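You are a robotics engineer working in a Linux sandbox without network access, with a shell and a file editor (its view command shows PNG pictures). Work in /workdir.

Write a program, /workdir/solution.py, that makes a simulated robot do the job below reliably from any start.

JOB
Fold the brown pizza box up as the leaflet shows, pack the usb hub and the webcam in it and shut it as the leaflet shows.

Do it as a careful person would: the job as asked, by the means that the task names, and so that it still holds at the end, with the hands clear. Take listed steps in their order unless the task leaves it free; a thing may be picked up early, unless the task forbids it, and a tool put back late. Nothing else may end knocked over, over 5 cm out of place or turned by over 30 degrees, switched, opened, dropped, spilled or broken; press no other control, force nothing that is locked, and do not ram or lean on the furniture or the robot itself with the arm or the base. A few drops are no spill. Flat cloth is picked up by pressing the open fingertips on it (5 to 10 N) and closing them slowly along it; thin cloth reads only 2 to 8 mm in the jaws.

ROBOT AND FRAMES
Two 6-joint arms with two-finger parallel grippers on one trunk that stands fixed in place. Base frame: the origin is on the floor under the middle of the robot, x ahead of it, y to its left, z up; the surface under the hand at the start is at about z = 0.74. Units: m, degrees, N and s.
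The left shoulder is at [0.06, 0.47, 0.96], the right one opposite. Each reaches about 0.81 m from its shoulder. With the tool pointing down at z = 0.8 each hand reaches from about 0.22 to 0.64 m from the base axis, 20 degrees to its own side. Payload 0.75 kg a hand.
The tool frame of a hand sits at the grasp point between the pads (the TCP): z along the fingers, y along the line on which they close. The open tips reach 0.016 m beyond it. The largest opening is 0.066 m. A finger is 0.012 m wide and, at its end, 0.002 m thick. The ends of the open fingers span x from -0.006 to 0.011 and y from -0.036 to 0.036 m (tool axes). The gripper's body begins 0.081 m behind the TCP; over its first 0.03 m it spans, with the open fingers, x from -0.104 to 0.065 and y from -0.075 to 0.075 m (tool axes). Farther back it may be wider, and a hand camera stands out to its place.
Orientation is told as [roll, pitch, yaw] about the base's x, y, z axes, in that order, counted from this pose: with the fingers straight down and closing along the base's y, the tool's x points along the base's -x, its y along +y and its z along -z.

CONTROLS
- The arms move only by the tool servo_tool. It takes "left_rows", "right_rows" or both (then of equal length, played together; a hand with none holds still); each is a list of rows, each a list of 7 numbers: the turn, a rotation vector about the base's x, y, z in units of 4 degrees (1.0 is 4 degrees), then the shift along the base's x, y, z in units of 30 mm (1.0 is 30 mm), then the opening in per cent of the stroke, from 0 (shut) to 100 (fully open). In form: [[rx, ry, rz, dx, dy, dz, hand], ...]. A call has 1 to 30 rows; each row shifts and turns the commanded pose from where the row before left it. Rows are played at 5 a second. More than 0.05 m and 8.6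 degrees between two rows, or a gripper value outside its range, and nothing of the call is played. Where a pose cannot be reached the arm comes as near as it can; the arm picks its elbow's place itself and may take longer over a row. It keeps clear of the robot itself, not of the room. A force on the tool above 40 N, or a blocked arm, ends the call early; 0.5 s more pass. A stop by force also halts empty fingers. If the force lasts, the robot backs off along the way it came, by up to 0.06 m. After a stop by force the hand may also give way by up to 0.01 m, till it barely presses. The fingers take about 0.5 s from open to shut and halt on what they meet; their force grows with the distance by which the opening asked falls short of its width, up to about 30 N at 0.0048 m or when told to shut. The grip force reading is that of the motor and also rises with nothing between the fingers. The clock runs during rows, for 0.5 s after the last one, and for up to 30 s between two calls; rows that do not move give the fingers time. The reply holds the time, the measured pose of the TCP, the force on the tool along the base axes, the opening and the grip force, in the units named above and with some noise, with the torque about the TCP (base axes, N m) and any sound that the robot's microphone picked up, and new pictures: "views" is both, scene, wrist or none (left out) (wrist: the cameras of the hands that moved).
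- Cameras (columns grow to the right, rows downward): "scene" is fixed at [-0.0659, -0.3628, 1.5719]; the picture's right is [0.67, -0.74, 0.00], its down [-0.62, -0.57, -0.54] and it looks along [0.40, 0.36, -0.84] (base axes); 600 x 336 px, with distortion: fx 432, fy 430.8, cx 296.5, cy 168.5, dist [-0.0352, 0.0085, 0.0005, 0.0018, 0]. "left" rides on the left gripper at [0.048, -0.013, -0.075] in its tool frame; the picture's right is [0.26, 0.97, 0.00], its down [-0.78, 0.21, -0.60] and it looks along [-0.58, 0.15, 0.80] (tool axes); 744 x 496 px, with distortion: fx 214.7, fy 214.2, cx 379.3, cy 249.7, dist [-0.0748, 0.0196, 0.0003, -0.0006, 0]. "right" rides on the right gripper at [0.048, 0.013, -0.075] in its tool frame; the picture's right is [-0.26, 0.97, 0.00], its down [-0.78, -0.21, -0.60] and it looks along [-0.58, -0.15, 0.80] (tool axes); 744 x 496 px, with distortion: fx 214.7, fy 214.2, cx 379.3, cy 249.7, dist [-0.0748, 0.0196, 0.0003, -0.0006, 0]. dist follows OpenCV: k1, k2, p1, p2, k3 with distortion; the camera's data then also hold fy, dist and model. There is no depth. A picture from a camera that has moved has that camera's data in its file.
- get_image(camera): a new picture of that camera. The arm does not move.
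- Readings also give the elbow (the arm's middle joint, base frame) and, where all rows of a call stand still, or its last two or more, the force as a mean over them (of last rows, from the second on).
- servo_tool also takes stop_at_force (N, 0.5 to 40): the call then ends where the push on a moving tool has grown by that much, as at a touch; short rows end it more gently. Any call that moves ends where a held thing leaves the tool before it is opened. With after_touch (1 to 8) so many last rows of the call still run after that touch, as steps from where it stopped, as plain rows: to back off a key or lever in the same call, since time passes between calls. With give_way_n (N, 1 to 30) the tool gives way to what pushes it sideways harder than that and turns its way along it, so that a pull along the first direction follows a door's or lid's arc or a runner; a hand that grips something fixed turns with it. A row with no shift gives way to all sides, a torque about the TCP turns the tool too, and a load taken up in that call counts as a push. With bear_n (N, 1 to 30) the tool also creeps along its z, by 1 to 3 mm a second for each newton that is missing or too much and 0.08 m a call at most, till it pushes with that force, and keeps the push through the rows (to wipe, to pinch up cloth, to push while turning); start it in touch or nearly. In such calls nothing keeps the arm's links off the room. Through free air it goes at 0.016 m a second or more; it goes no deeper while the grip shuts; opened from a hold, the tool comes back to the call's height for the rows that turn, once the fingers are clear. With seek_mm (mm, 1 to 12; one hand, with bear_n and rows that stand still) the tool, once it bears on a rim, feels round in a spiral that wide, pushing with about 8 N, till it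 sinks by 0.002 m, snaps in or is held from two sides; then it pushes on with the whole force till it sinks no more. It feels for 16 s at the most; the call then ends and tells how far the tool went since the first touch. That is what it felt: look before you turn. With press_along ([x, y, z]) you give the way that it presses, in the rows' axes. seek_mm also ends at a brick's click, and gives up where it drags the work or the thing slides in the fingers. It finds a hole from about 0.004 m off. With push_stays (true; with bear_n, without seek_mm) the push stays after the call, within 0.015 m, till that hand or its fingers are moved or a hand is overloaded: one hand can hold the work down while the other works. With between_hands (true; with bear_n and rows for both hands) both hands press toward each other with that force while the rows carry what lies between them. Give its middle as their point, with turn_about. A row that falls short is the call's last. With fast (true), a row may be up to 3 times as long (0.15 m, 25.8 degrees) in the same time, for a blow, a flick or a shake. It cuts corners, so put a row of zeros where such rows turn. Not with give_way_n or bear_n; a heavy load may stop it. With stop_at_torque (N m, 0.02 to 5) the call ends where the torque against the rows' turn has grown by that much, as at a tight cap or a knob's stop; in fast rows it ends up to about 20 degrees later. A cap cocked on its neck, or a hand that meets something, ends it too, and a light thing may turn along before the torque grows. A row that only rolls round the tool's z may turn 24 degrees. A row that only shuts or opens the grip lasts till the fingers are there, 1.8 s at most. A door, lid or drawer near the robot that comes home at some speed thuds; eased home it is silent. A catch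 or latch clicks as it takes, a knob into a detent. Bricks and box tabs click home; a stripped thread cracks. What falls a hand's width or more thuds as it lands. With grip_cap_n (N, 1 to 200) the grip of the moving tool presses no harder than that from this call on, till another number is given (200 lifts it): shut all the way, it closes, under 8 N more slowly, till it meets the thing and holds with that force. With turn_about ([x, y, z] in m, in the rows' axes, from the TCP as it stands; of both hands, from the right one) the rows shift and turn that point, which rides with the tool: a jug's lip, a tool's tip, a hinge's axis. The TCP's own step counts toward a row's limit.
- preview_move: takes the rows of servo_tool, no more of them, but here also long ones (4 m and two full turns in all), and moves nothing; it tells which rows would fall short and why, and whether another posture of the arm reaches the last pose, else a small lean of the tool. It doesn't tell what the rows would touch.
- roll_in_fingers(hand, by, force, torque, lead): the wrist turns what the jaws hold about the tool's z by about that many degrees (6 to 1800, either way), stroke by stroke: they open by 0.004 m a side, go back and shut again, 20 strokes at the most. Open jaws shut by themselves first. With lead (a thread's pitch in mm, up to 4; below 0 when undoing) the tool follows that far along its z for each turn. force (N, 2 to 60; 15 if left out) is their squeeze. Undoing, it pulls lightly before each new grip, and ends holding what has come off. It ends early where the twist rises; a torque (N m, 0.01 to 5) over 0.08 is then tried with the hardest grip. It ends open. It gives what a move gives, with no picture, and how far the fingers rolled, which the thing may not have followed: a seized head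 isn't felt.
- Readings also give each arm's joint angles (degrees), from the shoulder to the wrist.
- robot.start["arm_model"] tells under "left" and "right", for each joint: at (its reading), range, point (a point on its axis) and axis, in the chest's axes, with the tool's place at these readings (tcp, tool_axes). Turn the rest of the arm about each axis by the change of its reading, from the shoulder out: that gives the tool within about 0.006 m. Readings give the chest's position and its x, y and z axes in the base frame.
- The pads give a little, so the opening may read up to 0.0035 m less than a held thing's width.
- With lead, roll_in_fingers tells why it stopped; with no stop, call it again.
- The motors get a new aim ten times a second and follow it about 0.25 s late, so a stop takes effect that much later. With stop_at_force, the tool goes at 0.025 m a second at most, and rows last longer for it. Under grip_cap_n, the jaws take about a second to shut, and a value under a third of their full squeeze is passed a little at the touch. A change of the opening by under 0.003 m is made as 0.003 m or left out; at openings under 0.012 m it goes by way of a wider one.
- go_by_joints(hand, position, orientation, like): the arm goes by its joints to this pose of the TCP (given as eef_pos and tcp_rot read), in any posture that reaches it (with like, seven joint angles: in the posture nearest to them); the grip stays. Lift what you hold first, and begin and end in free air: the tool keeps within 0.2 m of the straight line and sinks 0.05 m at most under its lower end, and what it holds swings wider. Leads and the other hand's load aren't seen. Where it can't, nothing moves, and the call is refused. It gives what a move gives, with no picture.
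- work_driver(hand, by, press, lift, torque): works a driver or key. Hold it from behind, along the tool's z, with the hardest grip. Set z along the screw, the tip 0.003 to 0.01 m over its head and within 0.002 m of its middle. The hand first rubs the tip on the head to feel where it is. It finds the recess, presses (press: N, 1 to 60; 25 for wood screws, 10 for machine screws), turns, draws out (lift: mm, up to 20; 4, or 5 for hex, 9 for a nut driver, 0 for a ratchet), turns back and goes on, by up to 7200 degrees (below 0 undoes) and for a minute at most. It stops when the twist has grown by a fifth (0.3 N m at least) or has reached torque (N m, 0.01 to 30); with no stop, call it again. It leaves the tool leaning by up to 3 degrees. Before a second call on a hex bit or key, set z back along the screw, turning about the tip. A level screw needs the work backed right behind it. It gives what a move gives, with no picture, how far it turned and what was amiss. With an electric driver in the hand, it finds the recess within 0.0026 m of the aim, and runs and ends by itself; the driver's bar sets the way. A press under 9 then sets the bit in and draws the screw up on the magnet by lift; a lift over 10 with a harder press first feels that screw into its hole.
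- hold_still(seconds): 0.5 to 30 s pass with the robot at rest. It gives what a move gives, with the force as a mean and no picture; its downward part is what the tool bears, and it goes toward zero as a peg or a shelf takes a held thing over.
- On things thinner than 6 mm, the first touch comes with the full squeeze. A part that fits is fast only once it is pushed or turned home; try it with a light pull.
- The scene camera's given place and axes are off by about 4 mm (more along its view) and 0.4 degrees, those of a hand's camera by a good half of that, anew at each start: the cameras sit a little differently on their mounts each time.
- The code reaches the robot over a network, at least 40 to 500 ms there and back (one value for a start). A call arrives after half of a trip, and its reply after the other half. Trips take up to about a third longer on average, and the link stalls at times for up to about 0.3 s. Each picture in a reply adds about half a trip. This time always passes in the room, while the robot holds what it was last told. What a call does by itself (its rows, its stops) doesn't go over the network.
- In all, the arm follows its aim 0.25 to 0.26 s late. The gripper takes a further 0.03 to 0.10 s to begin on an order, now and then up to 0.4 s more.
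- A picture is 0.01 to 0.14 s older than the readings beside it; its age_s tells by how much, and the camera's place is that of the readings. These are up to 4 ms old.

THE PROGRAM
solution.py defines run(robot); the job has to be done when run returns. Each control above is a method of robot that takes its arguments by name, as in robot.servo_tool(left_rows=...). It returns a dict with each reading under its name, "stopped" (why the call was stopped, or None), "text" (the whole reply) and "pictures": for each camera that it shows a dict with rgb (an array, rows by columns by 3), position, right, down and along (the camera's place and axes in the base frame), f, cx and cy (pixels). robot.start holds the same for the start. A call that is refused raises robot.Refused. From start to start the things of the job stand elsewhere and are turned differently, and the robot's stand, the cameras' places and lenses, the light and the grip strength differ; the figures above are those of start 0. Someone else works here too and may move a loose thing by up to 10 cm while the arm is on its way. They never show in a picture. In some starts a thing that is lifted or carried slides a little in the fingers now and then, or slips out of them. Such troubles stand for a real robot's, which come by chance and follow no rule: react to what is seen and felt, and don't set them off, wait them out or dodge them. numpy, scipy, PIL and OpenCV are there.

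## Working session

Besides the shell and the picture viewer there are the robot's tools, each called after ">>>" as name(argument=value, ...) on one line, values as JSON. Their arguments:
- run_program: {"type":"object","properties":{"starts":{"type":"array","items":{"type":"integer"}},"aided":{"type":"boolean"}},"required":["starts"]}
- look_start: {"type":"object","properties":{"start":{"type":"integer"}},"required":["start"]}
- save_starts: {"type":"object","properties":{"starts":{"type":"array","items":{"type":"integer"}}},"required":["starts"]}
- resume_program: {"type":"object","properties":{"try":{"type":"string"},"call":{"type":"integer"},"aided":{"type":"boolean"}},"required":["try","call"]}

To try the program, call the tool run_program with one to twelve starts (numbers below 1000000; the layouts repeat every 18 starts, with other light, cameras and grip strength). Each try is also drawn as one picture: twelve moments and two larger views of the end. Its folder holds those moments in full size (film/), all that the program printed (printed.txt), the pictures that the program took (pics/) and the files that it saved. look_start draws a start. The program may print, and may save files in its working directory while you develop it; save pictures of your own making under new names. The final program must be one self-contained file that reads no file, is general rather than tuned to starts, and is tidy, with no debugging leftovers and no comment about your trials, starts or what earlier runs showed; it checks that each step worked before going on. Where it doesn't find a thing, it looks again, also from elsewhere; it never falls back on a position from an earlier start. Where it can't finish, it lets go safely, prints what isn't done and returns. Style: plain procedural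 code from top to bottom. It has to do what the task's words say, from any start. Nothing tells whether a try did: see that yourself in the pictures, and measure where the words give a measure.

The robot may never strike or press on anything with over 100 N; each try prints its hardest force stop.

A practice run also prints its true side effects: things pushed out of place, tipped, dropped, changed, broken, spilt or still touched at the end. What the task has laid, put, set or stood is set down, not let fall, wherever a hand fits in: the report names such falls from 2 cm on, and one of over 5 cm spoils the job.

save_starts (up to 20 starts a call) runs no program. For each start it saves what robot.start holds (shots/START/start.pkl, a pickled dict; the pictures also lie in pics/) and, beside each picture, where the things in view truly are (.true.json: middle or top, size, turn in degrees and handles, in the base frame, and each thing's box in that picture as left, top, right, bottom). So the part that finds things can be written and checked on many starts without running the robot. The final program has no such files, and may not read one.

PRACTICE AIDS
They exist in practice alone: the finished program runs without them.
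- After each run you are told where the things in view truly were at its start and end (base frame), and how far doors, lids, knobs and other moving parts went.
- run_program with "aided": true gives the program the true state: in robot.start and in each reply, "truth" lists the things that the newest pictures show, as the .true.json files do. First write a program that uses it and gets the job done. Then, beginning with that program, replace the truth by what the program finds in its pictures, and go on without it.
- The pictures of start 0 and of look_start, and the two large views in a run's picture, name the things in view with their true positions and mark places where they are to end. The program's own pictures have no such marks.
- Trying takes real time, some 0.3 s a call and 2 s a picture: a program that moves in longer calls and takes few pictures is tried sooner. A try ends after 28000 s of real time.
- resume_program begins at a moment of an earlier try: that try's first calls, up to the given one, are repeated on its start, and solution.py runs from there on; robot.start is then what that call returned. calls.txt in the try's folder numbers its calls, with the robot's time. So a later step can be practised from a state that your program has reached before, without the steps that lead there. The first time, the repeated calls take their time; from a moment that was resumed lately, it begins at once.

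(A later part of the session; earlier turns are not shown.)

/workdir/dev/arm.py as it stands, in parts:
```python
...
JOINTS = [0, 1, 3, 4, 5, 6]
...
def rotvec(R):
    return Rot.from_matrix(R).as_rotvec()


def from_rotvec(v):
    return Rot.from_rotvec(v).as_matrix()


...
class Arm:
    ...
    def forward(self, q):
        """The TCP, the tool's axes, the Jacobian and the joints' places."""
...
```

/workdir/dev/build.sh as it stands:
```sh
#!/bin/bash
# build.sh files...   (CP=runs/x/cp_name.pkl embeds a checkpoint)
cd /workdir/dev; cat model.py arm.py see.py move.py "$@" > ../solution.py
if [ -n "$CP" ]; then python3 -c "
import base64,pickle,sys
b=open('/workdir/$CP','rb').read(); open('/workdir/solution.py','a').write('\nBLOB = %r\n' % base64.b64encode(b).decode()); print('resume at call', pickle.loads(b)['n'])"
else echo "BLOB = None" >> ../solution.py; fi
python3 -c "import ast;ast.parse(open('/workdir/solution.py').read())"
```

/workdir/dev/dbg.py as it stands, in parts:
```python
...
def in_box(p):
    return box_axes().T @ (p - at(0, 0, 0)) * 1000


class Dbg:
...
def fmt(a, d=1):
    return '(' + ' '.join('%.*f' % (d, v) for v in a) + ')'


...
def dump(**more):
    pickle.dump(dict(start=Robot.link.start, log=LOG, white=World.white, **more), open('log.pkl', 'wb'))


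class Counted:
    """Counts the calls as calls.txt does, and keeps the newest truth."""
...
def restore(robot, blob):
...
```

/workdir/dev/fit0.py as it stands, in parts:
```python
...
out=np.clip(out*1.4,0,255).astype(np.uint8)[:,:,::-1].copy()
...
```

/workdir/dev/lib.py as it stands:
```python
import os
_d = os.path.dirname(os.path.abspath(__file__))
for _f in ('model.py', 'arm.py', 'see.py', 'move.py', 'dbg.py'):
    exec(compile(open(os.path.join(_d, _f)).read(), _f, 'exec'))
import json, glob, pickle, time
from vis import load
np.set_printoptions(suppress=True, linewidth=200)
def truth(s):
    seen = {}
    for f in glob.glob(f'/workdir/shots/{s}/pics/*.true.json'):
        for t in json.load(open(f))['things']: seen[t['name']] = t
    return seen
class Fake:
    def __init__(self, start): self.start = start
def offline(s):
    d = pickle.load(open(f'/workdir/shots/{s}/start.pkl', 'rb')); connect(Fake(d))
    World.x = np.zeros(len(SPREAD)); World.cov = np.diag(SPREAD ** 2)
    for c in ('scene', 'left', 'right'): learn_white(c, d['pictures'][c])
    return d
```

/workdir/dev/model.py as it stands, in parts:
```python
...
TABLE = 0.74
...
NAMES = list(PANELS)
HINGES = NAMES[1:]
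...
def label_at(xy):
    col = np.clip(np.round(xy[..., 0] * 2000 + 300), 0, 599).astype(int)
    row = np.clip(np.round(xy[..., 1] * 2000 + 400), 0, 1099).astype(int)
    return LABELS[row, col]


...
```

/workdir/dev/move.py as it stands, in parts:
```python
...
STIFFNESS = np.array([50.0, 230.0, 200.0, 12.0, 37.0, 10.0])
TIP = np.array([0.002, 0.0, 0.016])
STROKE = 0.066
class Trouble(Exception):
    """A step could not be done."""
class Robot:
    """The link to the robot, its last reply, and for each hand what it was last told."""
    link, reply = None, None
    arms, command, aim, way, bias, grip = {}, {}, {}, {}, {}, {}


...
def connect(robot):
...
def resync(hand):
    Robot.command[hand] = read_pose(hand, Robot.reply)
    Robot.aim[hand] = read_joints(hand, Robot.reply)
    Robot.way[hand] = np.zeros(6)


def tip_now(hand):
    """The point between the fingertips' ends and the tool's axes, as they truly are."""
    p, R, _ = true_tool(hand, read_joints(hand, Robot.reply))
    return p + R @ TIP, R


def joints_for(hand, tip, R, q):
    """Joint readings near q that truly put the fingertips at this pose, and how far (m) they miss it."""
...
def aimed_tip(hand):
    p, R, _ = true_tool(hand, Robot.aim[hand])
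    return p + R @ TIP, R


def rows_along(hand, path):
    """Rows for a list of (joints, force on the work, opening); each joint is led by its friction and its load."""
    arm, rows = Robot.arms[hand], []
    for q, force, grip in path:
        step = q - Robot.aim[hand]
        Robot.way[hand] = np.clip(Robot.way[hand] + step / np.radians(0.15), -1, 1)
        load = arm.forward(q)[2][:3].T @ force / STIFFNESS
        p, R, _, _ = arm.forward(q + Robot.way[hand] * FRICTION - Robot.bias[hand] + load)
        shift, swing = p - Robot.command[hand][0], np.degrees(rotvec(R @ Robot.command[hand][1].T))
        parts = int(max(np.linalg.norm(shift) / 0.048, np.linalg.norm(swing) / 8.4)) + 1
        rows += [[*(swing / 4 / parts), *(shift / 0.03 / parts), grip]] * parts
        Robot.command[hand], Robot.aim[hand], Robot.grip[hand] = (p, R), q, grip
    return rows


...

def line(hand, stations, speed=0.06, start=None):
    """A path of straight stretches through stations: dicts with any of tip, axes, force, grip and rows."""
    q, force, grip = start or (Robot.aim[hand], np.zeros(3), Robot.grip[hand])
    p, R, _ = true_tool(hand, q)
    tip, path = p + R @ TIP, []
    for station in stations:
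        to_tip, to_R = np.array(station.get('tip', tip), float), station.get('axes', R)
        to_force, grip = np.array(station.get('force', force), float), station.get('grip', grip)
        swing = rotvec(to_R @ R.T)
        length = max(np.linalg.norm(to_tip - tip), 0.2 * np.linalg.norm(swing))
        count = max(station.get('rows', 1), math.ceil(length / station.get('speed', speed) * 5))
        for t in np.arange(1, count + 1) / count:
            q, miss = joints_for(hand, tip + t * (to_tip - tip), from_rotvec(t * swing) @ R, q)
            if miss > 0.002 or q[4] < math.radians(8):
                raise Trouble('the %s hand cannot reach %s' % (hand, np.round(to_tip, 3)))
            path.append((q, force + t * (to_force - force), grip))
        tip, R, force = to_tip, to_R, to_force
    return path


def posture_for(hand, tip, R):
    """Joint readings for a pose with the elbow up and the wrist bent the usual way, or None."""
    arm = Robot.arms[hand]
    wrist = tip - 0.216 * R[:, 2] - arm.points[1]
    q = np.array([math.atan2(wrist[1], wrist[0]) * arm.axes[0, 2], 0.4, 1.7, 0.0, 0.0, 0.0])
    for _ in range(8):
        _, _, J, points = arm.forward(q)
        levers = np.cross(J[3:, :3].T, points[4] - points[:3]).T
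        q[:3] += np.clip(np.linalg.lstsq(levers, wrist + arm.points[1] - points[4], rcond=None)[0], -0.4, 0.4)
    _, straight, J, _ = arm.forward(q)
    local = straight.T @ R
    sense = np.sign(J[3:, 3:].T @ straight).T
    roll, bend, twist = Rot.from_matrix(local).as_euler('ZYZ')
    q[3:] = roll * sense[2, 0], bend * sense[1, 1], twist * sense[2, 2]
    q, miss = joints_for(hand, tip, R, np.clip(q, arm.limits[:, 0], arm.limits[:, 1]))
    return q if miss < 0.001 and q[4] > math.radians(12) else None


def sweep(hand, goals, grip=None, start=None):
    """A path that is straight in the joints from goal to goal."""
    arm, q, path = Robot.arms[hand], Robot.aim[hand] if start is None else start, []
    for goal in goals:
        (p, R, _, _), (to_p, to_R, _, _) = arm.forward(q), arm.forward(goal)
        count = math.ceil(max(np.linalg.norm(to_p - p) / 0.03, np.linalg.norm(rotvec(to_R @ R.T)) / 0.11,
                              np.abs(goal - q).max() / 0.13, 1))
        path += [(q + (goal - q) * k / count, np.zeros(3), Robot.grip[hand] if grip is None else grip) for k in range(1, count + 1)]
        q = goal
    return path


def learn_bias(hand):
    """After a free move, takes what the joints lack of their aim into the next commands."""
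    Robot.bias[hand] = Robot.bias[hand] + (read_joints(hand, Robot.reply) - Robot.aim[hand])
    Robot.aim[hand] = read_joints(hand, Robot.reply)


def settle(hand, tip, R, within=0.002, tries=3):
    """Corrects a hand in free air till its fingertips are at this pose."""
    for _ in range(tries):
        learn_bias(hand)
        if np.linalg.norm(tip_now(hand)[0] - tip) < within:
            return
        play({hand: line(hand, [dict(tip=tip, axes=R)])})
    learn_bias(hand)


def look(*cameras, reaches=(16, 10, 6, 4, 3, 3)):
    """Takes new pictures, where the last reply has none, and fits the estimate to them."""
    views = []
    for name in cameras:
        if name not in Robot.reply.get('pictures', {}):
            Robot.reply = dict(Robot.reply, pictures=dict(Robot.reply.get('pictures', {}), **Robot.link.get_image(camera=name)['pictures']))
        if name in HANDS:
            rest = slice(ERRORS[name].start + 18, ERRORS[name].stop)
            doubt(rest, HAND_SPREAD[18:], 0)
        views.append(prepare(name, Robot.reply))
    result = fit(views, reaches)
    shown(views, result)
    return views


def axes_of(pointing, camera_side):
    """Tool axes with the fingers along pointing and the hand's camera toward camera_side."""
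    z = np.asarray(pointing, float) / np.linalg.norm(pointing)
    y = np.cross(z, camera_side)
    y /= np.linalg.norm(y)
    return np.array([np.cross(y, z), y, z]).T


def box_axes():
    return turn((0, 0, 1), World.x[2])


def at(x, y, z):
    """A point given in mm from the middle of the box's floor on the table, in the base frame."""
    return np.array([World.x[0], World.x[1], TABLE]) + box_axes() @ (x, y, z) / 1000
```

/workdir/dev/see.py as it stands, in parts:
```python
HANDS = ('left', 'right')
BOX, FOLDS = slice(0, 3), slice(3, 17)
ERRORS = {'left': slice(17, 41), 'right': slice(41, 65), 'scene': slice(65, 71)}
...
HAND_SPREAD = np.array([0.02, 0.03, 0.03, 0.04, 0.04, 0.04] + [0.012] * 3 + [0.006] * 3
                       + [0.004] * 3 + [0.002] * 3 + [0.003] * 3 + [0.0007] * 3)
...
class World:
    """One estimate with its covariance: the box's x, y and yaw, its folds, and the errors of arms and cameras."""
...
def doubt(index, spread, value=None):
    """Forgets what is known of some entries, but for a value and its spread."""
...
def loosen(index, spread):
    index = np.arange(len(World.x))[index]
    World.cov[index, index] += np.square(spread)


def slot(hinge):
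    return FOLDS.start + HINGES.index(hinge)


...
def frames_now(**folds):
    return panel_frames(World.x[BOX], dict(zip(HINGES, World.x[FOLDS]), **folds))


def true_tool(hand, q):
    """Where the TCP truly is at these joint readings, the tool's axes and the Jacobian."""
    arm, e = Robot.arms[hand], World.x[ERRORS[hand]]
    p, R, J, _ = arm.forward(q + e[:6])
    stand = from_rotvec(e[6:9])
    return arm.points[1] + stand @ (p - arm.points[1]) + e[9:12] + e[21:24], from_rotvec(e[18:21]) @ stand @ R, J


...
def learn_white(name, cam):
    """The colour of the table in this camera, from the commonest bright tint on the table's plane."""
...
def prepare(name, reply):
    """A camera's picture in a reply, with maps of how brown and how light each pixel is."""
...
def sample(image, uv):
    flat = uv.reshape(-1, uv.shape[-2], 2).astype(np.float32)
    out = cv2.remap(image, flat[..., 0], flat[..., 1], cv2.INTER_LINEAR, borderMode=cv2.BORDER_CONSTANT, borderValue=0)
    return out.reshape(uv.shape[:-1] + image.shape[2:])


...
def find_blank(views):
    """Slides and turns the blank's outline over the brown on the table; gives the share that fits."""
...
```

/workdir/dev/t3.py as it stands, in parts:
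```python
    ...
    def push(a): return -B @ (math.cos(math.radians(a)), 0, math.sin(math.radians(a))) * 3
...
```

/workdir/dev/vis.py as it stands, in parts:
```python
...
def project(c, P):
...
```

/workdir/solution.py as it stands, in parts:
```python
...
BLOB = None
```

View /workdir/my/a.png

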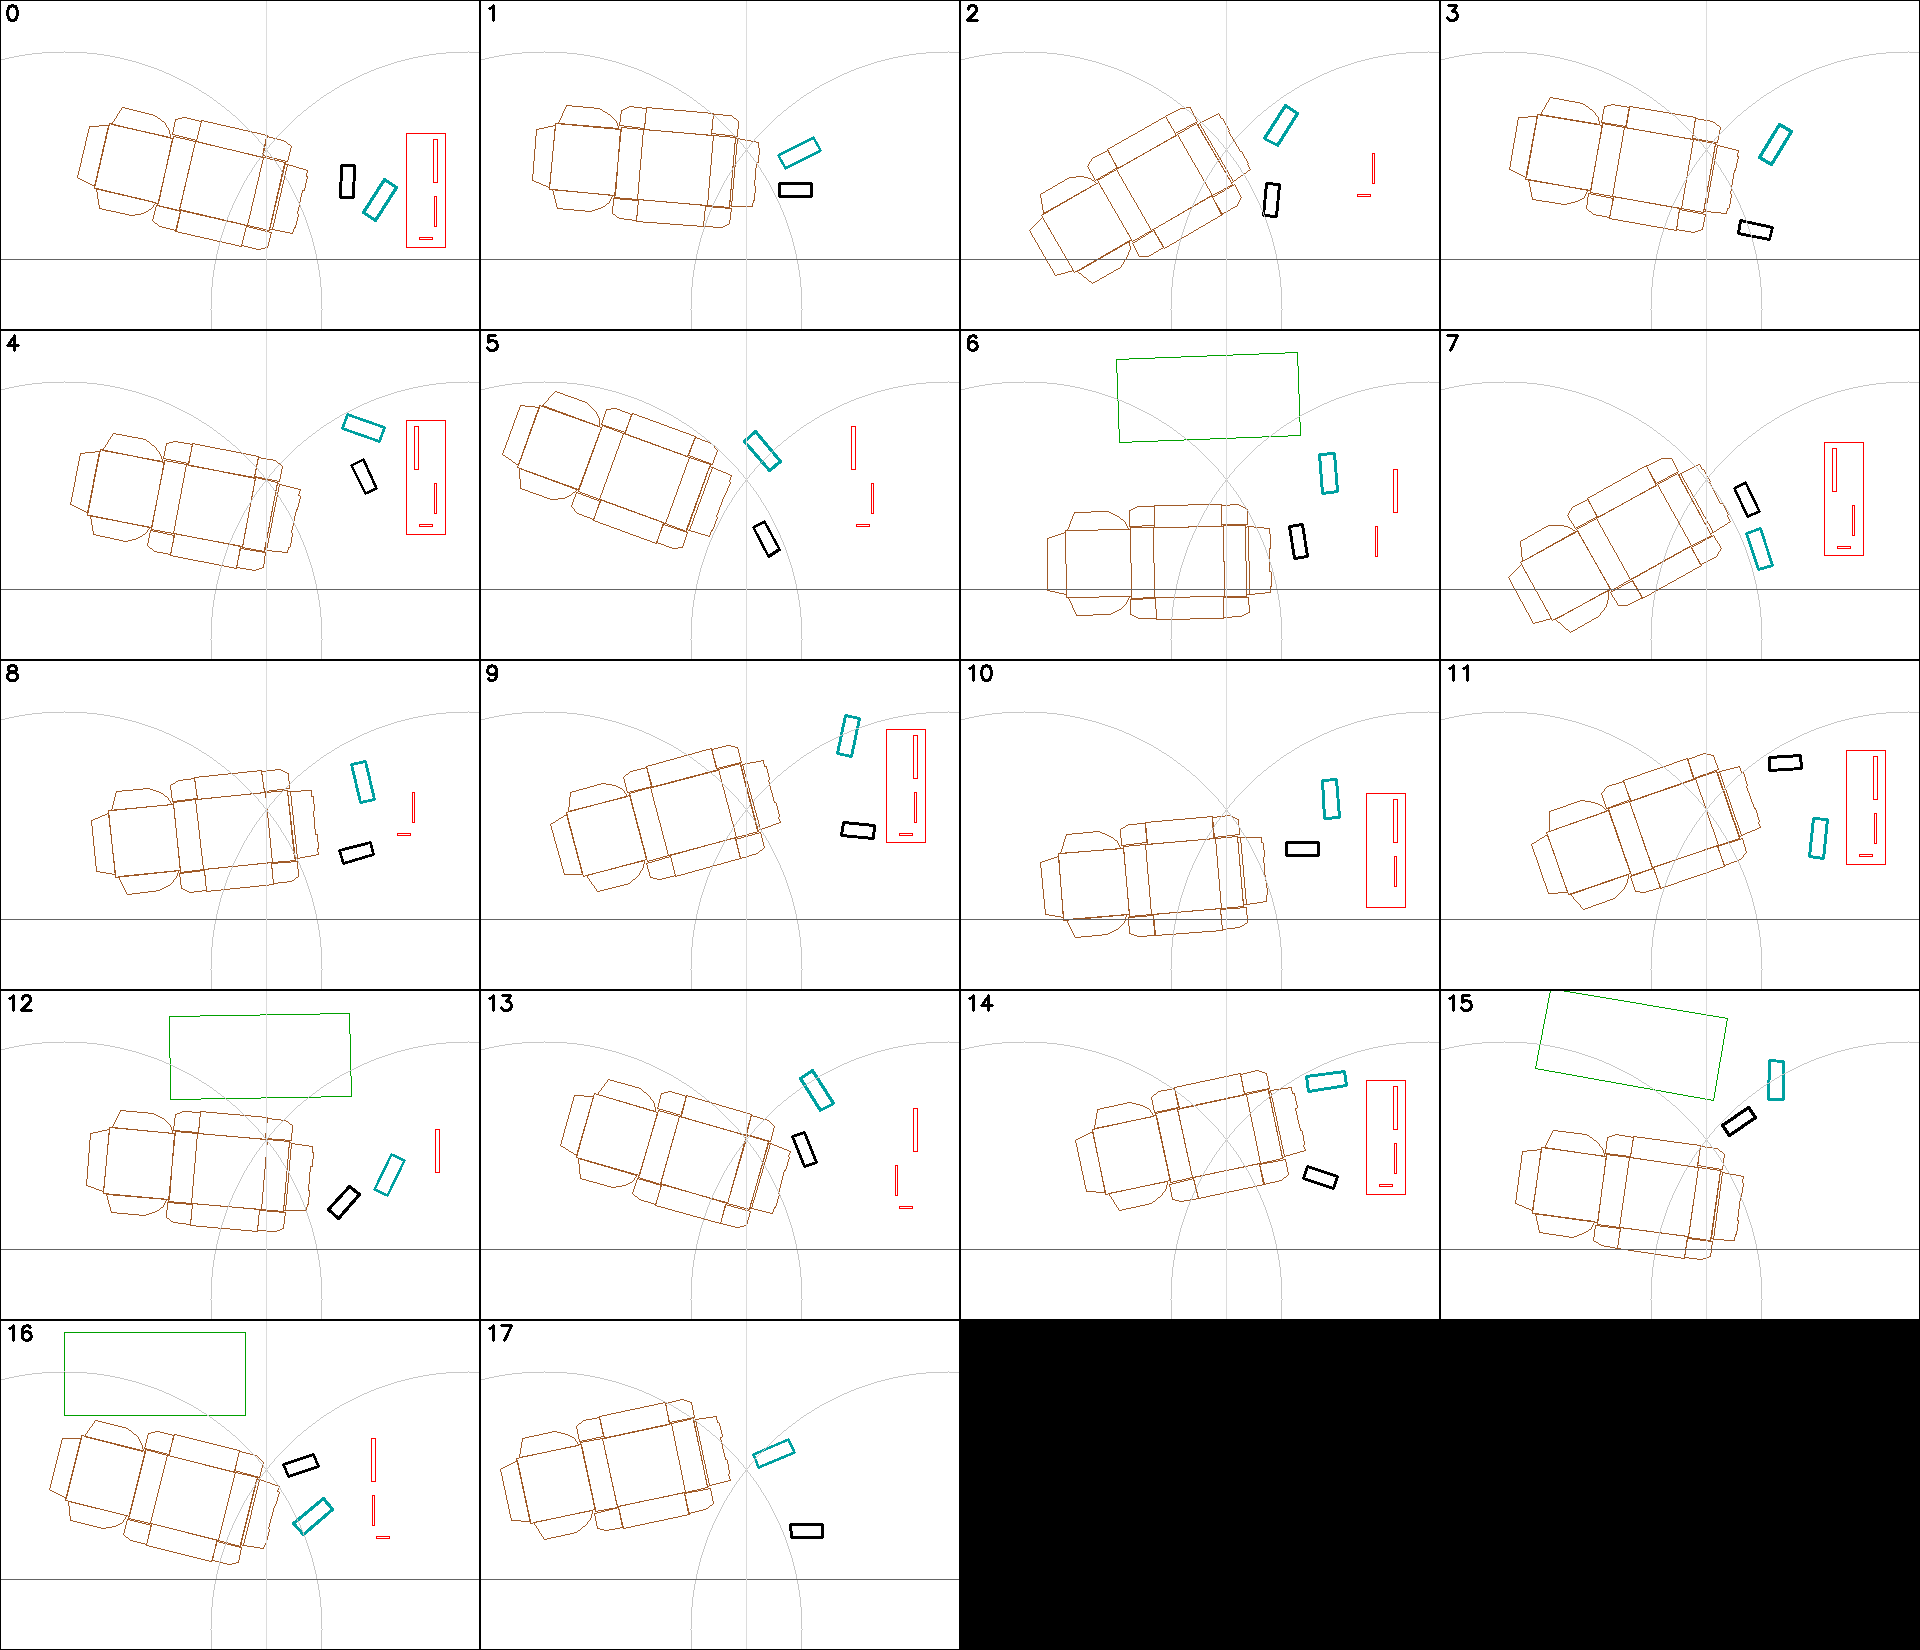

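```bash
cd /workdir/dev; mkdir -p old; mv an*.py t1.py t2.py t3.py t4.py t7.py base0.py fit0.py test_flat.py old/; cat vis.py | head -30
python3 - <<'E'
import re
s=open('move.py').read()
s=s.replace("TIP = np.array([0.002, 0.0, 0.016])","TIP = np.array([0.004, 0.0, 0.016])")
s=s.replace("arms, command, aim, way, bias, grip = {}, {}, {}, {}, {}, {}","arms, command, aim, way, bias, grip, force = {}, {}, {}, {}, {}, {}, {}")
s=s.replace("    Robot.way[hand] = np.zeros(6)\n","    Robot.way[hand], Robot.force[hand] = np.zeros(6), np.zeros(3)\n")
s=s.replace("Robot.command[hand], Robot.aim[hand], Robot.grip[hand] = (p, R), q, grip","Robot.command[hand], Robot.aim[hand], Robot.force[hand], Robot.grip[hand] = (p, R), q, force, grip")
s=s.replace("def line(hand, stations, speed=0.06, start=None):","def line(hand, stations, speed=0.06):")
s=s.replace("q, force, grip = start or (Robot.aim[hand], np.zeros(3), Robot.grip[hand])","q, force, grip = Robot.aim[hand], Robot.force[hand], Robot.grip[hand]")
open('move.py','w').write(s)
s=open('see.py').read()
s+='''

FINGER_OUTLINE = np.array([(-12.57, 2.87, -19), (-0.79, -0.23, 15.52), (9.0, 0.2, 16.56), (16.27, 15.09, -19)]) / 1000


def seat_camera(view, opening):
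    """Finds how a hand's camera sits on its mount from the outline of the open fingers in its picture."""
    shares = (np.linspace(0.05, 0.9, 12), np.linspace(0.25, 0.75, 5), np.linspace(0.1, 0.95, 12))
    half = np.array([(a + (b - a) * t + (0, opening / 2, 0), (b - a) / np.linalg.norm(b - a))
                     for a, b, ts in zip(FINGER_OUTLINE, FINGER_OUTLINE[1:], shares) for t in ts])
    points, along = np.r_[half, half * (1, -1, 1)].transpose(1, 0, 2)
    middles = np.sign(points) * (0, opening / 2 + 0.003, 0) + (0.004, 0, 0)
    spread, e = HAND_SPREAD[12:18], np.zeros(6)

    def pixels(e, points):
        right, down, ahead = (from_rotvec(e[:3]) @ view['mount'][:, 1:]).T
        return project(dict(view, position=view['mount'][:, 0] + e[3:], right=right, down=down, along=ahead), points)
    for reach in (14, 10, 6, 4, 3, 3):
        uv = pixels(e, points)
        normal = (pixels(e, points + 0.001 * along) - uv)[:, ::-1] * (1, -1)
        normal *= (np.sign(np.sum((uv - pixels(e, middles)) * normal, 1)) / np.linalg.norm(normal, axis=1))[:, None]
        offsets = np.arange(-reach, reach + 0.1, 0.25)
        light = sample(view['light'], uv[:, None] + normal[:, None] * offsets[:, None])
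        rise = light[:, 4:] - light[:, :-4]
        J = np.stack([np.sum((pixels(e + 1e-5 * k, points) - uv) * normal, 1) / 1e-5 for k in np.eye(6)], 1)
        miss = offsets[2:-2][rise.argmax(1)]
        offset, sure = miss + J @ e, np.clip((rise.max(1) - 4) / 8, 0, 1)
        for scale in (reach, reach / 2, max(reach / 4, 0.7)):
            weight = sure / (1 + (miss / scale) ** 2) ** 2
            cov = np.linalg.inv(np.diag(spread ** -2.0) + J.T @ (J * weight[:, None]))
            e = cov @ (J.T @ (weight * offset))
            miss = offset - J @ e
    if np.sum(sure * (np.abs(miss) < 1)) > 0.4 * len(points):
        index = np.arange(12, 18) + ERRORS[view['name']].start
        World.x[index], World.cov[np.ix_(index, index)] = e, cov
'''
open('see.py','w').write(s)
E
cat > tmp.py <<'E'
from lib import *
for s in range(0,18,2):
    d=offline(s); out=[]
    for h in HANDS:
        seat_camera(prepare(h,d), d[h+'_gripper_width']); i=ERRORS[h].start
        out.append((World.x[i+15:i+18]*1000).round(1)); out.append((np.sqrt(np.diag(World.cov))[i+15:i+18]*1000).round(1))
    print(s,*out)
E
python3 tmp.py; python3 fing.py | tail -21 | head -19 | awk 'NR%2==1'
```

```text
import json, numpy as np, cv2
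def load(path):
    c = json.load(open(path + '.json'))
    c = {k: (np.array(v, float) if isinstance(v, list) else v) for k, v in c.items()}
    c['rgb'] = cv2.imread(path + '.png')[:, :, ::-1].copy()
    return c
def project(c, P):
    d = np.asarray(P, float) - c['position']
    z = d @ c['along']; zz = np.maximum(z, 1e-4)
    x = d @ c['right'] / zz; y = d @ c['down'] / zz
    k1, k2, p1, p2, k3 = c['dist']; r2 = x * x + y * y
    s = 1 + k1 * r2 + k2 * r2 ** 2 + k3 * r2 ** 3
    u = x * s + 2 * p1 * x * y + p2 * (r2 + 2 * x * x); v = y * s + p1 * (r2 + 2 * y * y) + 2 * p2 * x * y
    out = np.stack([c['f'] * u + c['cx'], c['fy'] * v + c['cy']], -1)
    out[(z < 1e-3) | (r2 > 9)] = -1e4
    return out
def rectify(c, o, a, b, na, nb):
    # pixel (i,j) -> o + a*j + b*i
    j, i = np.meshgrid(np.arange(na), np.arange(nb))
    P = np.array(o) + j[..., None] * np.array(a) + i[..., None] * np.array(b)
    uv = project(c, P).astype(np.float32)
    return cv2.remap(c['rgb'], uv[..., 0], uv[..., 1], cv2.INTER_CUBIC)
0 [-1.1 -0.2 -0.5] [0.3 0.4 0.4] [ 1.7 -0.5 -2.2] [0.3 0.4 0.4]
2 [ 1.4  0.8 -3.1] [0.3 0.4 0.4] [-0.4 -2.6  1.2] [0.3 0.4 0.4]
4 [-1.7 -1.4  0.2] [0.3 0.4 0.4] [-1.3 -2.2  0. ] [0.3 0.4 0.4]
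6 [ 1.5  0.2 -3.7] [0.3 0.4 0.4] [-0.7  1.4 -0.6] [0.3 0.4 0.4]
8 [-2.3 -0.3  1.1] [0.3 0.4 0.4] [-2.2 -2.3  0.4] [0.3 0.4 0.4]
10 [0.6 0.3 0.2] [0.3 0.4 0.3] [ 2.2 -0.3  0.7] [0.3 0.4 0.4]
12 [ 0.7 -0.5  0.8] [0.3 0.4 0.4] [ 1.9  2.6 -1. ] [0.3 0.4 0.4]
14 [ 1.1 -1.3 -1.2] [0.3 0.4 0.4] [-0.3 -3.2  2.9] [0.3 0.4 0.4]
16 [-3.1  0.4  0.2] [0.3 0.4 0.3] [-0.6  2.7 -0.8] [0.3 0.4 0.4]
mean [-0.05 -0.21  0.  ] sd [1.64 1.34 1.98] [0.12 0.07 0.19]
[[-1.2 -0.4 -0.5  1.8 -0.5 -2.3]
 [ 1.3  0.7 -3.2 -0.5 -2.6  1.2]
 [-1.8 -1.5  0.2 -1.3 -2.   0.1]
 [ 1.4  0.1 -3.8 -0.7  1.3 -0.7]
 [-2.5 -0.3  1.1 -2.2 -2.2  0.6]
 [ 0.6  0.2  0.2  2.3 -0.3  0.8]
 [ 0.7 -0.5  0.9  2.   2.6 -1.1]
 [ 1.1 -1.6 -1.3 -0.3 -3.1  3.2]
 [-3.   0.2  0.2 -0.7  2.7 -0.9]
```

```bash
cd /workdir/dev; python3 - <<'E'
s=open('move.py').read()
a=s.index("def line(hand"); b=s.index("def posture_for")
s=s[:a]+'''def line(hand, stations, speed=0.06):
    """A path through stations: dicts with any of tip, axes, force, grip, rows and speed.

    Its stretches are straight; those to a station with 'swing' are straight in the joints."""
    q, force, grip = Robot.aim[hand], Robot.force[hand], Robot.grip[hand]
    p, R, _ = true_tool(hand, q)
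    tip, path = p + R @ TIP, []
    for station in stations:
        to_R = station.get('axes', R)
        to_tip = np.array(station.get('tip', tip), float) - station.get('back', 0) * to_R[:, 2] + station.get('shift', 0)
        to_force, grip = np.array(station.get('force', force), float), station.get('grip', grip)
        swing = rotvec(to_R @ R.T)
        if station.get('swing'):
            goal = posture_for(hand, to_tip, to_R)
            if goal is None:
                raise Trouble('the %s hand cannot reach %s' % (hand, np.round(to_tip, 3)))
            count = math.ceil(max(np.linalg.norm(to_tip - tip) / 0.03, np.linalg.norm(swing) / 0.11, np.abs(goal - q).max() / 0.13, 1))
            path += [(q + (goal - q) * k / count, to_force, grip) for k in range(1, count + 1)]
            q = goal
        else:
            length = max(np.linalg.norm(to_tip - tip), 0.2 * np.linalg.norm(swing))
            count = max(station.get('rows', 1), math.ceil(length / station.get('speed', speed) * 5))
            for t in np.arange(1, count + 1) / count:
                q, miss = joints_for(hand, tip + t * (to_tip - tip), from_rotvec(t * swing) @ R, q)
                if miss > 0.002 or q[4] < math.radians(8):
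                    raise Trouble('the %s hand cannot reach %s' % (hand, np.round(to_tip, 3)))
                path.append((q, force + t * (to_force - force), grip))
        tip, R, force = to_tip, to_R, to_force
    return path


def go(hand, stations, speed=0.06, **options):
    play({hand: line(hand, stations, speed)}, **options)


'''+s[b:]
a=s.index("def sweep("); b=s.index("def learn_bias")
s=s[:a]+s[b:]
a=s.index("def settle("); b=s.index("def look(")
s=s[:a]+'''def settle(hand, station, within=0.0015, tries=2):
    """Corrects a hand in free air till its fingertips are at this station."""
    for _ in range(tries):
        learn_bias(hand)
        if np.linalg.norm(tip_now(hand)[0] - station['tip'] + station.get('back', 0) * station['axes'][:, 2]) < within:
            return
        go(hand, [station])
    learn_bias(hand)


'''+s[b:]
s+='''

def pose(x, y, z, lean=(0, 0), mount=(0, -1), finger=None, gap=66, **more):
    """A station in the box's frame: mm, degrees of lean toward X and Y, and the side of the hand's mount.

    With finger, the place is that of the fingertip on that side, at an opening of gap mm."""
    B = box_axes()
    R = axes_of(-B @ (*np.tan(np.radians(lean)), 1), -B @ (*mount, 0))
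    tip = at(x, y, z)
    if finger is not None:
        tip = tip - np.sign(R[:, 1] @ B @ (*finger, 0)) * R[:, 1] * gap / 2000
    if 'force' in more:
        more['force'] = B @ more['force']
    return dict(tip=tip, axes=R, **more)
'''
open('move.py','w').write(s)
E
cat > dry.py <<'E'
"""Kinematic dry run: reach and clearances."""
from lib import *
from scipy.spatial import cKDTree
import sys
def box_pts(x0,x1,y0,y1,z0,z1,step=8):
    g=np.stack(np.meshgrid(*[np.linspace(a,b,max(2,int((b-a)/step)+2)) for a,b in((x0,x1),(y0,y1),(z0,z1))],indexing='ij'),-1)
    m=np.ones(g.shape[:3],bool); m[1:-1,1:-1,1:-1]=False; return g[m]
BODY=np.vstack([box_pts(-20,20,-72,72,-97,-77),box_pts(-40,10,-17,17,-132,-97),box_pts(-118,-40,-22,22,-136,-95),box_pts(40,65,-26,26,-91,-69),box_pts(-25,25,-25,25,-225,-132)])
def finger_pts(w):
    out=[]
    for z in np.r_[16:-53:-3]:
        d=16-z; x0,x1=-0.8-0.36*d,9+(0.21*d if d<35 else 7.3+0.38*(d-35)); y0,y1=0.08*d,1+0.42*d if d<60 else 26
        out+= [(x,y,z) for x in np.linspace(x0,x1,4) for y in (y0,y1)]
    out=np.vstack([out,box_pts(-20,20,0,24,-77,-55)]); out[:,1]+=w/2
    return np.vstack([out,out*(1,-1,1)])
def cloud(hand,q,grip):
    p,R,_=true_tool(hand,q); pts=Robot.arms[hand].forward(q)[3]
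    f=p+finger_pts(grip*0.66)/1000@R.T; b=p+BODY/1000@R.T
    arm=np.vstack([pts[2]+(pts[4]-pts[2])*t+0.028*np.r_[np.eye(3),-np.eye(3)] for t in np.linspace(0,1,14)])
    return f,b,arm
GRID=[np.array([(x,y,0) for x in np.arange(-135,135,4) for y in np.arange(-192,330,4)])/1000][0]; GL=label_at(GRID[:,:2])
def box_cloud():
    Rs,ps=frames_now(); k=GL>=0
    return np.einsum('nij,nj->ni',Rs[GL[k]],GRID[k])+ps[GL[k]],GL[k]
class Dry:
    worst={}; verbose=False; q={}; leaf=0.505; trail=[]
def note(key,val,extra=''):
    if val<Dry.worst.get(key,(9,))[0]: Dry.worst[key]=(val,extra)
def play(paths,views=None,**opt):
    n=max(len(p) for p in paths.values()); bc,bl=box_cloud(); tree=cKDTree(bc)
    for i in range(n):
        for h,p in paths.items():
            q,force,grip=p[min(i,len(p)-1)]; Robot.aim[h],Robot.force[h],Robot.grip[h]=q,force,grip
        C={h:cloud(h,Robot.aim[h],Robot.grip[h]) for h in HANDS}
        note('hands',cKDTree(np.vstack(C['left'])).query(np.vstack(C['right']))[0].min())
        for h in paths:
            f,b,a=C[h]; al=np.vstack(C[h]); q=Robot.aim[h]; tp=fmt(in_box(aimed_tip(h)[0]),0)
            note('table',np.vstack([b,a])[:,2].min()-TABLE,h[0]+tp)
            note('platform',np.maximum(al[:,0]-0.177,al[:,2]-0.835).min(),h[0]+tp)
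            k=(al[:,2]<1.02)&(al[:,1]>-0.22)&(al[:,1]<0.48)
            if k.any(): note('leaflet',((Dry.leaf+(al[k,2]-TABLE)*0.727-al[k,0])*0.81).min(),h[0]+tp)
            dd,ii=tree.query(np.vstack([b,a])); note('body-box',dd.min(),h[0]+tp+NAMES[bl[ii[dd.argmin()]]])
            note('bend',q[4]*180/math.pi/1000,h[0]+tp); note('elbow',q[2]*180/math.pi/1000,h[0]+tp)
            note('limit',np.minimum(q-Robot.arms[h].limits[:,0],Robot.arms[h].limits[:,1]-q).min()*180/math.pi/1000,h[0]+tp+fmt(np.degrees(q),0))
            if Dry.verbose and i==n-1: print('   ',h,tp,fmt(np.degrees(q),0))
    Dry.trail.append({h:(Robot.aim[h],Robot.grip[h]) for h in HANDS}|{'x':World.x.copy()})
    for h in HANDS: Robot.reply[h+'_gripper_width']=Robot.grip[h]*0.00066
    Robot.reply['clock']=Robot.reply.get('clock',0)+n*0.2+0.7; Dbg.n+=1+n//30
def read_joints(hand,reply): return Robot.aim.get(hand,np.radians(reply[hand+'_joint angles'])[JOINTS])
def checkpoint(name,**more):
    print('%-8s'%name,' '.join('%s %.0f%s'%(k,v*1000,' ['+e+']' if v<{'bend':0.015,'elbow':0.02,'limit':0.005}.get(k,0.012) else '') for k,(v,e) in Dry.worst.items()),'calls',Dbg.n); Dry.worst={}
def peek(*a,**folds):
    for k,v in folds.items(): World.x[slot(k)]=v
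def look(*a,**k): return []
def dry_start(s=12,box=None):
    Robot.aim.clear(); d=offline(s); Robot.reply=dict(d); Dbg.n=0; Dry.worst={}; Dry.trail=[]; Dbg.dry=True
    b=truth(s)['brown pizza box']; World.x[:3]=box if box is not None else (*b['centre'][:2],b['yaw'])
def draw(states,name='/workdir/my/a.png',k=1100):
    rows=[]
    for st in states:
        World.x=st['x']; bc,bl=box_cloud(); C={h:np.vstack(cloud(h,*st[h])) for h in HANDS}; row=[]
        for ax,ay,oy in(((0,-1,0),(1,0,0),0.5),((0,-1,0),(0,0,1),0.88),((1,0,0),(0,0,1),0.88)):
            im=np.full((400,560,3),255,np.uint8)
            for P,col in((bc,(60,120,190)),(C['left'],(200,0,0)),(C['right'],(0,130,0))):
                Q=(P-at(0,40,0))@box_axes(); u=(280+Q@ax*k).astype(int); v=(400*oy-Q@ay*k).astype(int); ok=(u>0)&(u<559)&(v>0)&(v<399); im[v[ok],u[ok]]=col; im[v[ok]+1,u[ok]]=col
            cv2.rectangle(im,(0,0),(559,399),(0,0,0)); row.append(im)
        rows.append(np.hstack(row))
    cv2.imwrite(name,np.vstack(rows))
import lib
for _k in ('play','read_joints','checkpoint','peek','look'): setattr(lib,_k,globals()[_k])
def use(*files):
    for f in files: exec(compile(open('/workdir/dev/'+f).read(),f,'exec'),lib.__dict__)
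    for _k in ('play','read_joints','checkpoint','peek','look'): setattr(lib,_k,globals()[_k])
E
cat > tb.py <<'E'

def begin(robot):
    Dbg.start = robot.start
    connect(Counted(robot))
    for c in ('scene', 'left', 'right'):
        learn_white(c, robot.start['pictures'][c])
    for h in HANDS:
        seat_camera(prepare(h, robot.start), robot.start[h + '_gripper_width'])
    find_blank([prepare('scene', robot.start)])
    look('scene', reaches=(8, 5, 3, 3))
    for h in HANDS:
        look(h, reaches=(36, 30, 24, 16, 10, 6, 4, 3, 3))

def peek(*hands, **expected):
    loosen(BOX, (0.002, 0.002, 1))
    for h in hands:
        if h not in Robot.reply.get('pictures', {}):
            Robot.reply = dict(Robot.reply, pictures=dict(Robot.reply.get('pictures', {}), **Robot.link.get_image(camera=h)['pictures']))
    t = Dbg.truth
    for k in HINGES:
        if k in t: doubt(slot(k), 1, t[k])
    if 'box' in t and (np.hypot(*(World.x[:2] - t['box'][:2])) > 0.006 or abs(World.x[2] - t['box'][3]) > 2):
        doubt(BOX, (0.002, 0.002, 1), (*t['box'][:2], t['box'][3]))
    look(*hands)

def run(robot):
    try:
        if BLOB:
            rest(robot, **restore(robot, BLOB))
        else:
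            main(robot)
    except Trouble as e:
        print('TROUBLE', e)
    except Exception:
        import traceback; print(traceback.format_exc())
    dump()
E
cat > steps.py <<'E'


NO_FORCE = np.zeros(3)
PARK = {'left': ((0.30, 0.36, 0.95), (0.4, -1, 0)), 'right': ((0.32, -0.25, 0.95), (0.4, 1, 0))}


def approach(hand, station, grip, back=0.07, **options):
    """Swings a hand to a place on the line of this station's fingers, short of it."""
    go(hand, [dict(station, swing=True, back=back, grip=grip, force=NO_FORCE)], **options)
    learn_bias(hand)


def withdraw(hand, back=0.08, **options):
    go(hand, [dict(force=NO_FORCE, rows=2), dict(back=0.015, speed=0.05), dict(back=back - 0.015)], 0.12, **options)
    learn_bias(hand)


def park(hand):
    tip, mount = PARK[hand]
    approach(hand, dict(tip=tip, axes=axes_of((0, 0, -1), -np.array(mount))), 100, back=0)


def hold_down(hand, x, y, lean, force=22):
    """Presses the blank onto the table with both fingertips."""
    spot = pose(x, y, 4.5, (0, lean), (0, -1 if hand == 'left' else 1))
    approach(hand, spot, 100)
    go(hand, [dict(spot, back=0.012, speed=0.1), spot, dict(force=(0, 0, -force), rows=3)], 0.04)


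def drag(x, y, yaw, grab=40):
    """Slides the blank to this place with the left hand's fingertips."""
    hold_down('left', 0, grab, 10, 18)
    start, goal = World.x[BOX].copy(), np.array([x, y, yaw])
    way = np.r_[(goal - start)[:2], 0] / max(np.linalg.norm((goal - start)[:2]), 0.01)
    stations = []
    for t in (0.02, 0.25, 0.5, 0.75, 1):
        World.x[BOX] = start + t * (goal - start)
        stations.append(dict(pose(0, grab, 4.5, (0, 10)), force=5 * way + (0, 0, -18)))
    go('left', stations + [dict(force=(0, 0, -18), rows=2)], 0.05)
    withdraw('left', views='wrist')
    peek('left')


def side_station(s, angle, depth, lean, push):
    """The left hand's outer finger under a side at this angle, its tip depth mm beyond the side's edge."""
    a, t = math.radians(angle), math.radians(max(lean + 4.5, 90 - angle) if angle > 85.5 - lean else lean + 4.5)
    x, z = 81.5 + 51 * math.cos(a), 1.5 + 51 * math.sin(a)
    if angle > 85.5 - lean:
        x, z = x - depth * math.cos(a) + 1.5 * math.sin(a), z - depth * math.sin(a) - 1.5 * math.cos(a)
    else:
        x, z = x - depth * math.sin(t), z - depth * math.cos(t)
    return pose(s * x, 45, z, (s * lean, 12), finger=(s, 0), force=(-s * push[0], 0, push[1]))
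E
cat > t8.py <<'E'

def main(robot):
    begin(robot)
    approach('left', pose(0, 40, 4.5, (0, 10)), 100, back=0.11, views='wrist'); peek('left')
    approach('right', pose(0, -100, 4.5, (0, -25), (0, 1)), 100, back=0.12, views='wrist'); peek('right')
    park('right')
    drag(0.345, 0.115, -3)
    checkpoint('a')
    rest(robot)

def rest(robot):
    s = 1
    approach('left', side_station(s, 0, 1.5, 15, (0, 0)), 100, back=0.05, views='wrist'); peek('left')
    hold_down('right', -20, -55, -28)
    peek('right', 'left')
    out = pose(s * 138, 45, 0, (s * 15, 12), finger=(s, 0))
    go('left', [dict(out, back=0.01)]); settle('left', dict(out, back=0.01))
    go('left', [out, dict(force=(0, 0, -4), rows=2)], 0.03)
    go('left', [dict(side_station(s, 0, 1.5, 15, (9, -3)), rows=4), dict(rows=1)], 0.03, views='wrist'); peek('left')
    go('left', [side_station(s, 2, 1.5, 15, (8, 1)), side_station(s, 8, 1.5, 15, (7, 2.5)), side_station(s, 20, 1.5, 15, (6, 3))], 0.02, views='wrist'); peek('left')
    go('left', [side_station(s, 35, 1.5, 15, (5, 3)), side_station(s, 50, 1.5, 15, (4, 2))], 0.02, views='wrist'); peek('left')
    go('left', [side_station(s, 30, 4, 15, (0, 0)), dict(out, back=0.008)], 0.05, views='wrist'); peek('left')
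    checkpoint('b')
E
cat > tmp.py <<'E'
from dry import *
use('steps.py','t8.py'); lib.begin=lambda r:None
dry_start(12); Dry.verbose=True; lib.main(None)
draw([Dry.trail[-5],Dry.trail[-2]])
E
python3 tmp.py
```

```text
    left (-0 59 113) (44 21 99 10 54 -57)
    right (-0 -151 113) (49 23 100 23 39 -52)
    right (-9 -339 210) (41 -0 108 -0 72 -28)
    left (-0 52 73) (44 26 100 10 48 -57)
    left (-0 40 4) (46 35 100 12 39 -58)
    left (-0 40 5) (44 31 108 13 35 -59)
    left (-0 54 83) (43 20 108 11 46 -57)
a        hands 48 table 78 platform 96 leaflet 91 body-box 76 bend 35 elbow 63 limit 35 calls 7
    left (113 55 56) (30 46 68 18 74 -67)
    right (-20 -88 66) (58 36 87 25 34 -47)
    right (-20 -55 4) (59 48 78 25 31 -47)
    left (109 47 18) (31 50 69 18 70 -68)
    left (106 45 9) (32 51 69 19 69 -68)
    left (100 45 9) (32 50 71 19 68 -68)
    left (97 45 26) (32 47 72 19 69 -67)
    left (82 45 48) (33 43 77 19 69 -67)
    left (108 47 16) (32 50 69 18 70 -68)
b        hands 53 table 51 platform 68 leaflet 10 [l(106 45 9)] body-box 49 bend 31 elbow 68 limit 19 calls 16
```

```bash
cd /workdir; dev/build.sh dbg.py tb.py steps.py t8.py
```

```text
(no output)
```

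>>> run_program(starts=[12], aided=true)

```text
start 12: the program ran to its end; ended at 39 s after 19 calls; force stops 0; side effects: kit is still touched; picture: runs/014_start12/film.png
truly, at the start (base frame, m): brown pizza box middle [0.358, 0.087, 0.741], turned -5.0 degrees; usb hub middle [0.35, -0.286, 0.748], turned -26.0 degrees; brown pizza box inside top [0.358, 0.088, 0.743], turned -5.0 degrees; webcam middle [0.286, -0.18, 0.749], turned -42.0 degrees; brown pizza box front wall middle [0.349, -0.02, 0.741], turned to -0.0 degrees (shut 90.0, open 0.0); brown pizza box left side middle [0.251, 0.096, 0.741], turned to -0.0 degrees (shut 90.0, open 0.0); brown pizza box wall top middle [0.346, -0.049, 0.741], turned to -0.0 degrees (shut 90.0, open 0.0); brown pizza box right side middle [0.465, 0.077, 0.741], turned to -0.0 degrees (shut 90.0, open 0.0); brown pizza box left front ear middle [0.242, -0.011, 0.741], turned to -0.0 degrees (shut 90.0, open 0.0); brown pizza box inner wall middle [0.344, -0.077, 0.741], turned to -0.0 degrees (shut 90.0, open 0.0); brown pizza box back wall middle [0.368, 0.194, 0.741], turned to -0.0 degrees (shut 90.0, open 0.0); brown pizza box right front ear middle [0.455, -0.03, 0.741], turned to -0.0 degrees (shut 90.0, open 0.0); brown pizza box left back ear middle [0.261, 0.202, 0.741], turned to 0.0 degrees (shut 90.0, open 0.0); brown pizza box right back ear middle [0.474, 0.184, 0.741], turned to 0.0 degrees (shut 90.0, open 0.0); hard disk middle [0.405, -0.398, 0.789], turned -90.0 degrees; leaflet middle [0.625, 0.015, 0.873], turned -89.0 degrees
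truly, at the end (base frame, m): brown pizza box middle [0.339, 0.118, 0.741], turned -4.0 degrees; usb hub middle [0.35, -0.286, 0.748], turned -26.0 degrees; brown pizza box inside top [0.339, 0.12, 0.743], turned -4.0 degrees; webcam middle [0.286, -0.18, 0.749], turned -42.0 degrees; brown pizza box right side middle [0.446, 0.11, 0.741], turned to -0.0 degrees (shut 90.0, open 0.0); brown pizza box front wall middle [0.332, 0.011, 0.742], turned to 0.2 degrees (shut 90.0, open 0.0); brown pizza box right back ear middle [0.454, 0.217, 0.742], turned to 0.3 degrees (shut 90.0, open 0.0); brown pizza box wall top middle [0.329, -0.018, 0.742], turned to -0.0 degrees (shut 90.0, open 0.0); brown pizza box left front ear middle [0.225, 0.019, 0.742], turned to 0.3 degrees (shut 90.0, open 0.0); brown pizza box left side middle [0.232, 0.126, 0.742], turned to 0.4 degrees (shut 90.0, open 0.0); brown pizza box inner wall middle [0.327, -0.046, 0.742], turned to -0.0 degrees (shut 90.0, open 0.0); brown pizza box back wall middle [0.347, 0.225, 0.742], turned to 0.0 degrees (shut 90.0, open 0.0); brown pizza box right front ear middle [0.438, 0.003, 0.742], turned to 0.3 degrees (shut 90.0, open 0.0); brown pizza box right lid wing middle [0.451, 0.323, 0.742], turned to 0.0 degrees (shut 90.0, open 0.0); brown pizza box left back ear middle [0.24, 0.232, 0.742], turned to 0.3 degrees (shut 90.0, open 0.0); brown pizza box lid middle [0.354, 0.327, 0.742], turned to -0.0 degrees (shut 90.0, open 0.0)
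truly, parts that move: brown pizza box front wall turns from 90 (shut) to 0 (open) degrees: -0 at the start, -0 to 0.2 on the way, 0.2 at the end; brown pizza box left side turns from 90 (shut) to 0 (open) degrees: -0 at the start, -0 to 0.4 on the way, 0.4 at the end; brown pizza box wall top turns from 90 (shut) to 0 (open) degrees: -0 at the start, -0 to -0 on the way, -0 at the end; brown pizza box right side turns from 90 (shut) to 0 (open) degrees: -0 at the start, -0 to 0.4 on the way, -0 at the end; brown pizza box left front ear turns from 90 (shut) to 0 (open) degrees: -0 at the start, -0 to 0.3 on the way, 0.3 at the end; brown pizza box inner wall turns from 90 (shut) to 0 (open) degrees: -0 at the start, -0 to -0 on the way, -0 at the end; brown pizza box back wall turns from 90 (shut) to 0 (open) degrees: -0 at the start, -0 to 0.1 on the way, 0 at the end; brown pizza box right front ear turns from 90 (shut) to 0 (open) degrees: -0 at the start, -0 to 0.3 on the way, 0.3 at the end
'box': (0.358, 0.087, 0.741, -5.0, 0)}
#2   9.6s r tip (-3.1 -153.3 108.7) miss (-3.1 -2.6 -4.5) F (1 1 3) w 66.1 q (49 23 100 23 40 -54) 
  look 5 ['right'] agree 323/698 box (360.4 84.3 -5.2) {} TRUE {'box': (0.358, 0.087, 0.741, -5.0, 0)}
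#3  12.3s r tip (-5.4 -337.4 213.2) miss (4.7 -0.8 3.2) F (7 5 0) w 66.1 q (41 -0 108 -2 72 -29) 
#4  13.3s l tip (-2.2 53.2 74.8) miss (-2.2 1.1 1.3) F (2 -1 3) w 66.1 q (44 26 100 11 49 -59) 
#5  15.5s l tip (-2.1 42.9 3.3) miss (-2.1 2.8 -1.2) F (-3 3 24) w 65.8 q (46 36 99 12 39 -59) 
#6  17.5s l tip (-3.0 47.2 3.5) miss (-3.0 7.2 -1.0) F (5 -4 13) w 65.8 q (44 31 109 13 35 -62) 
#7  19.5s l tip (-0.8 54.7 80.6) miss (-0.8 0.8 -2.7) F (-1 0 -6) w 66.1 q (43 20 108 11 46 -59) 
  look 6 ['left'] agree 179/515 box (343.4 117.7 -6.1) {} TRUE {'box': (0.343, 0.118, 0.741, -6.0, 0)}
== checkpoint a at call 7
#8  21.4s l tip (114.6 56.1 51.8) miss (1.8 1.0 -4.1) F (-11 7 1) w 66.1 q (31 48 64 17 77 -68) 
  look 7 ['left'] agree 156/457 box (343.6 118.1 -5.9) {} TRUE {'box': (0.343, 0.118, 0.741, -6.0, 0)}
#9  24.6s r tip (-27.7 -90.2 58.0) miss (-7.7 -2.3 -8.3) F (-4 -7 2) w 66.1 q (60 37 89 21 33 -43) 
#10  26.8s r tip (-20.1 -57.3 5.4) miss (-0.1 -2.3 0.9) F (1 3 26) w 65.8 q (61 48 79 19 30 -41) 
  look 8 ['right', 'left'] agree 338/1051 box (344.1 117.2 -5.8) {} TRUE {'box': (0.343, 0.117, 0.741, -6.0, 0)}
#13  28.8s l tip (109.2 46.1 19.7) miss (0.5 -1.0 1.7) F (2 -2 2) w 66.1 q (32 51 66 18 72 -71) 
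#14  29.6s l tip (108.0 46.9 17.4) miss (-0.7 -0.1 -0.6) F (4 -2 2) w 66.1 q (32 51 66 18 71 -71) 
#15  31.0s l tip (107.4 46.2 10.3) miss (1.3 1.2 1.8) F (-0 1 14) w 65.3 q (32 52 67 18 70 -71) 
#16  32.5s l tip (96.2 46.2 11.7) miss (-3.9 1.2 3.1) F (22 -5 0) w 66.1 q (32 51 69 19 70 -71) 
  look 9 ['left'] agree 132/442 box (342.7 116.7 -5.3) {} TRUE {'box': (0.342, 0.117, 0.741, -5.0, 0)}
#17  34.5s l tip (74.3 24.3 26.6) miss (-22.7 -20.7 0.6) F (9 -8 -6) w 66.1 q (35 49 71 21 72 -70) 
  look 10 ['left'] agree 119/421 box (340.9 117.0 -4.3) {} TRUE {'box': (0.339, 0.118, 0.741, -4.0, 0)}
#18  37.0s l tip (67.3 31.3 48.3) miss (-14.6 -13.8 0.6) F (11 -8 -4) w 66.1 q (35 43 77 21 70 -68) 
  look 11 ['left'] agree 127/440 box (340.6 117.5 -4.2) {} TRUE {'box': (0.339, 0.118, 0.741, -4.0, 0)}
#19  38.9s l tip (110.9 43.6 14.9) miss (-2.0 -0.0 -1.2) F (-10 6 2) w 66.1 q (32 52 66 18 72 -70) 
  look 12 ['left'] agree 129/436 box (340.4 117.7 -4.3) {} TRUE {'box': (0.339, 0.118, 0.741, -4.0, 0)}
== checkpoint b at call 19
```

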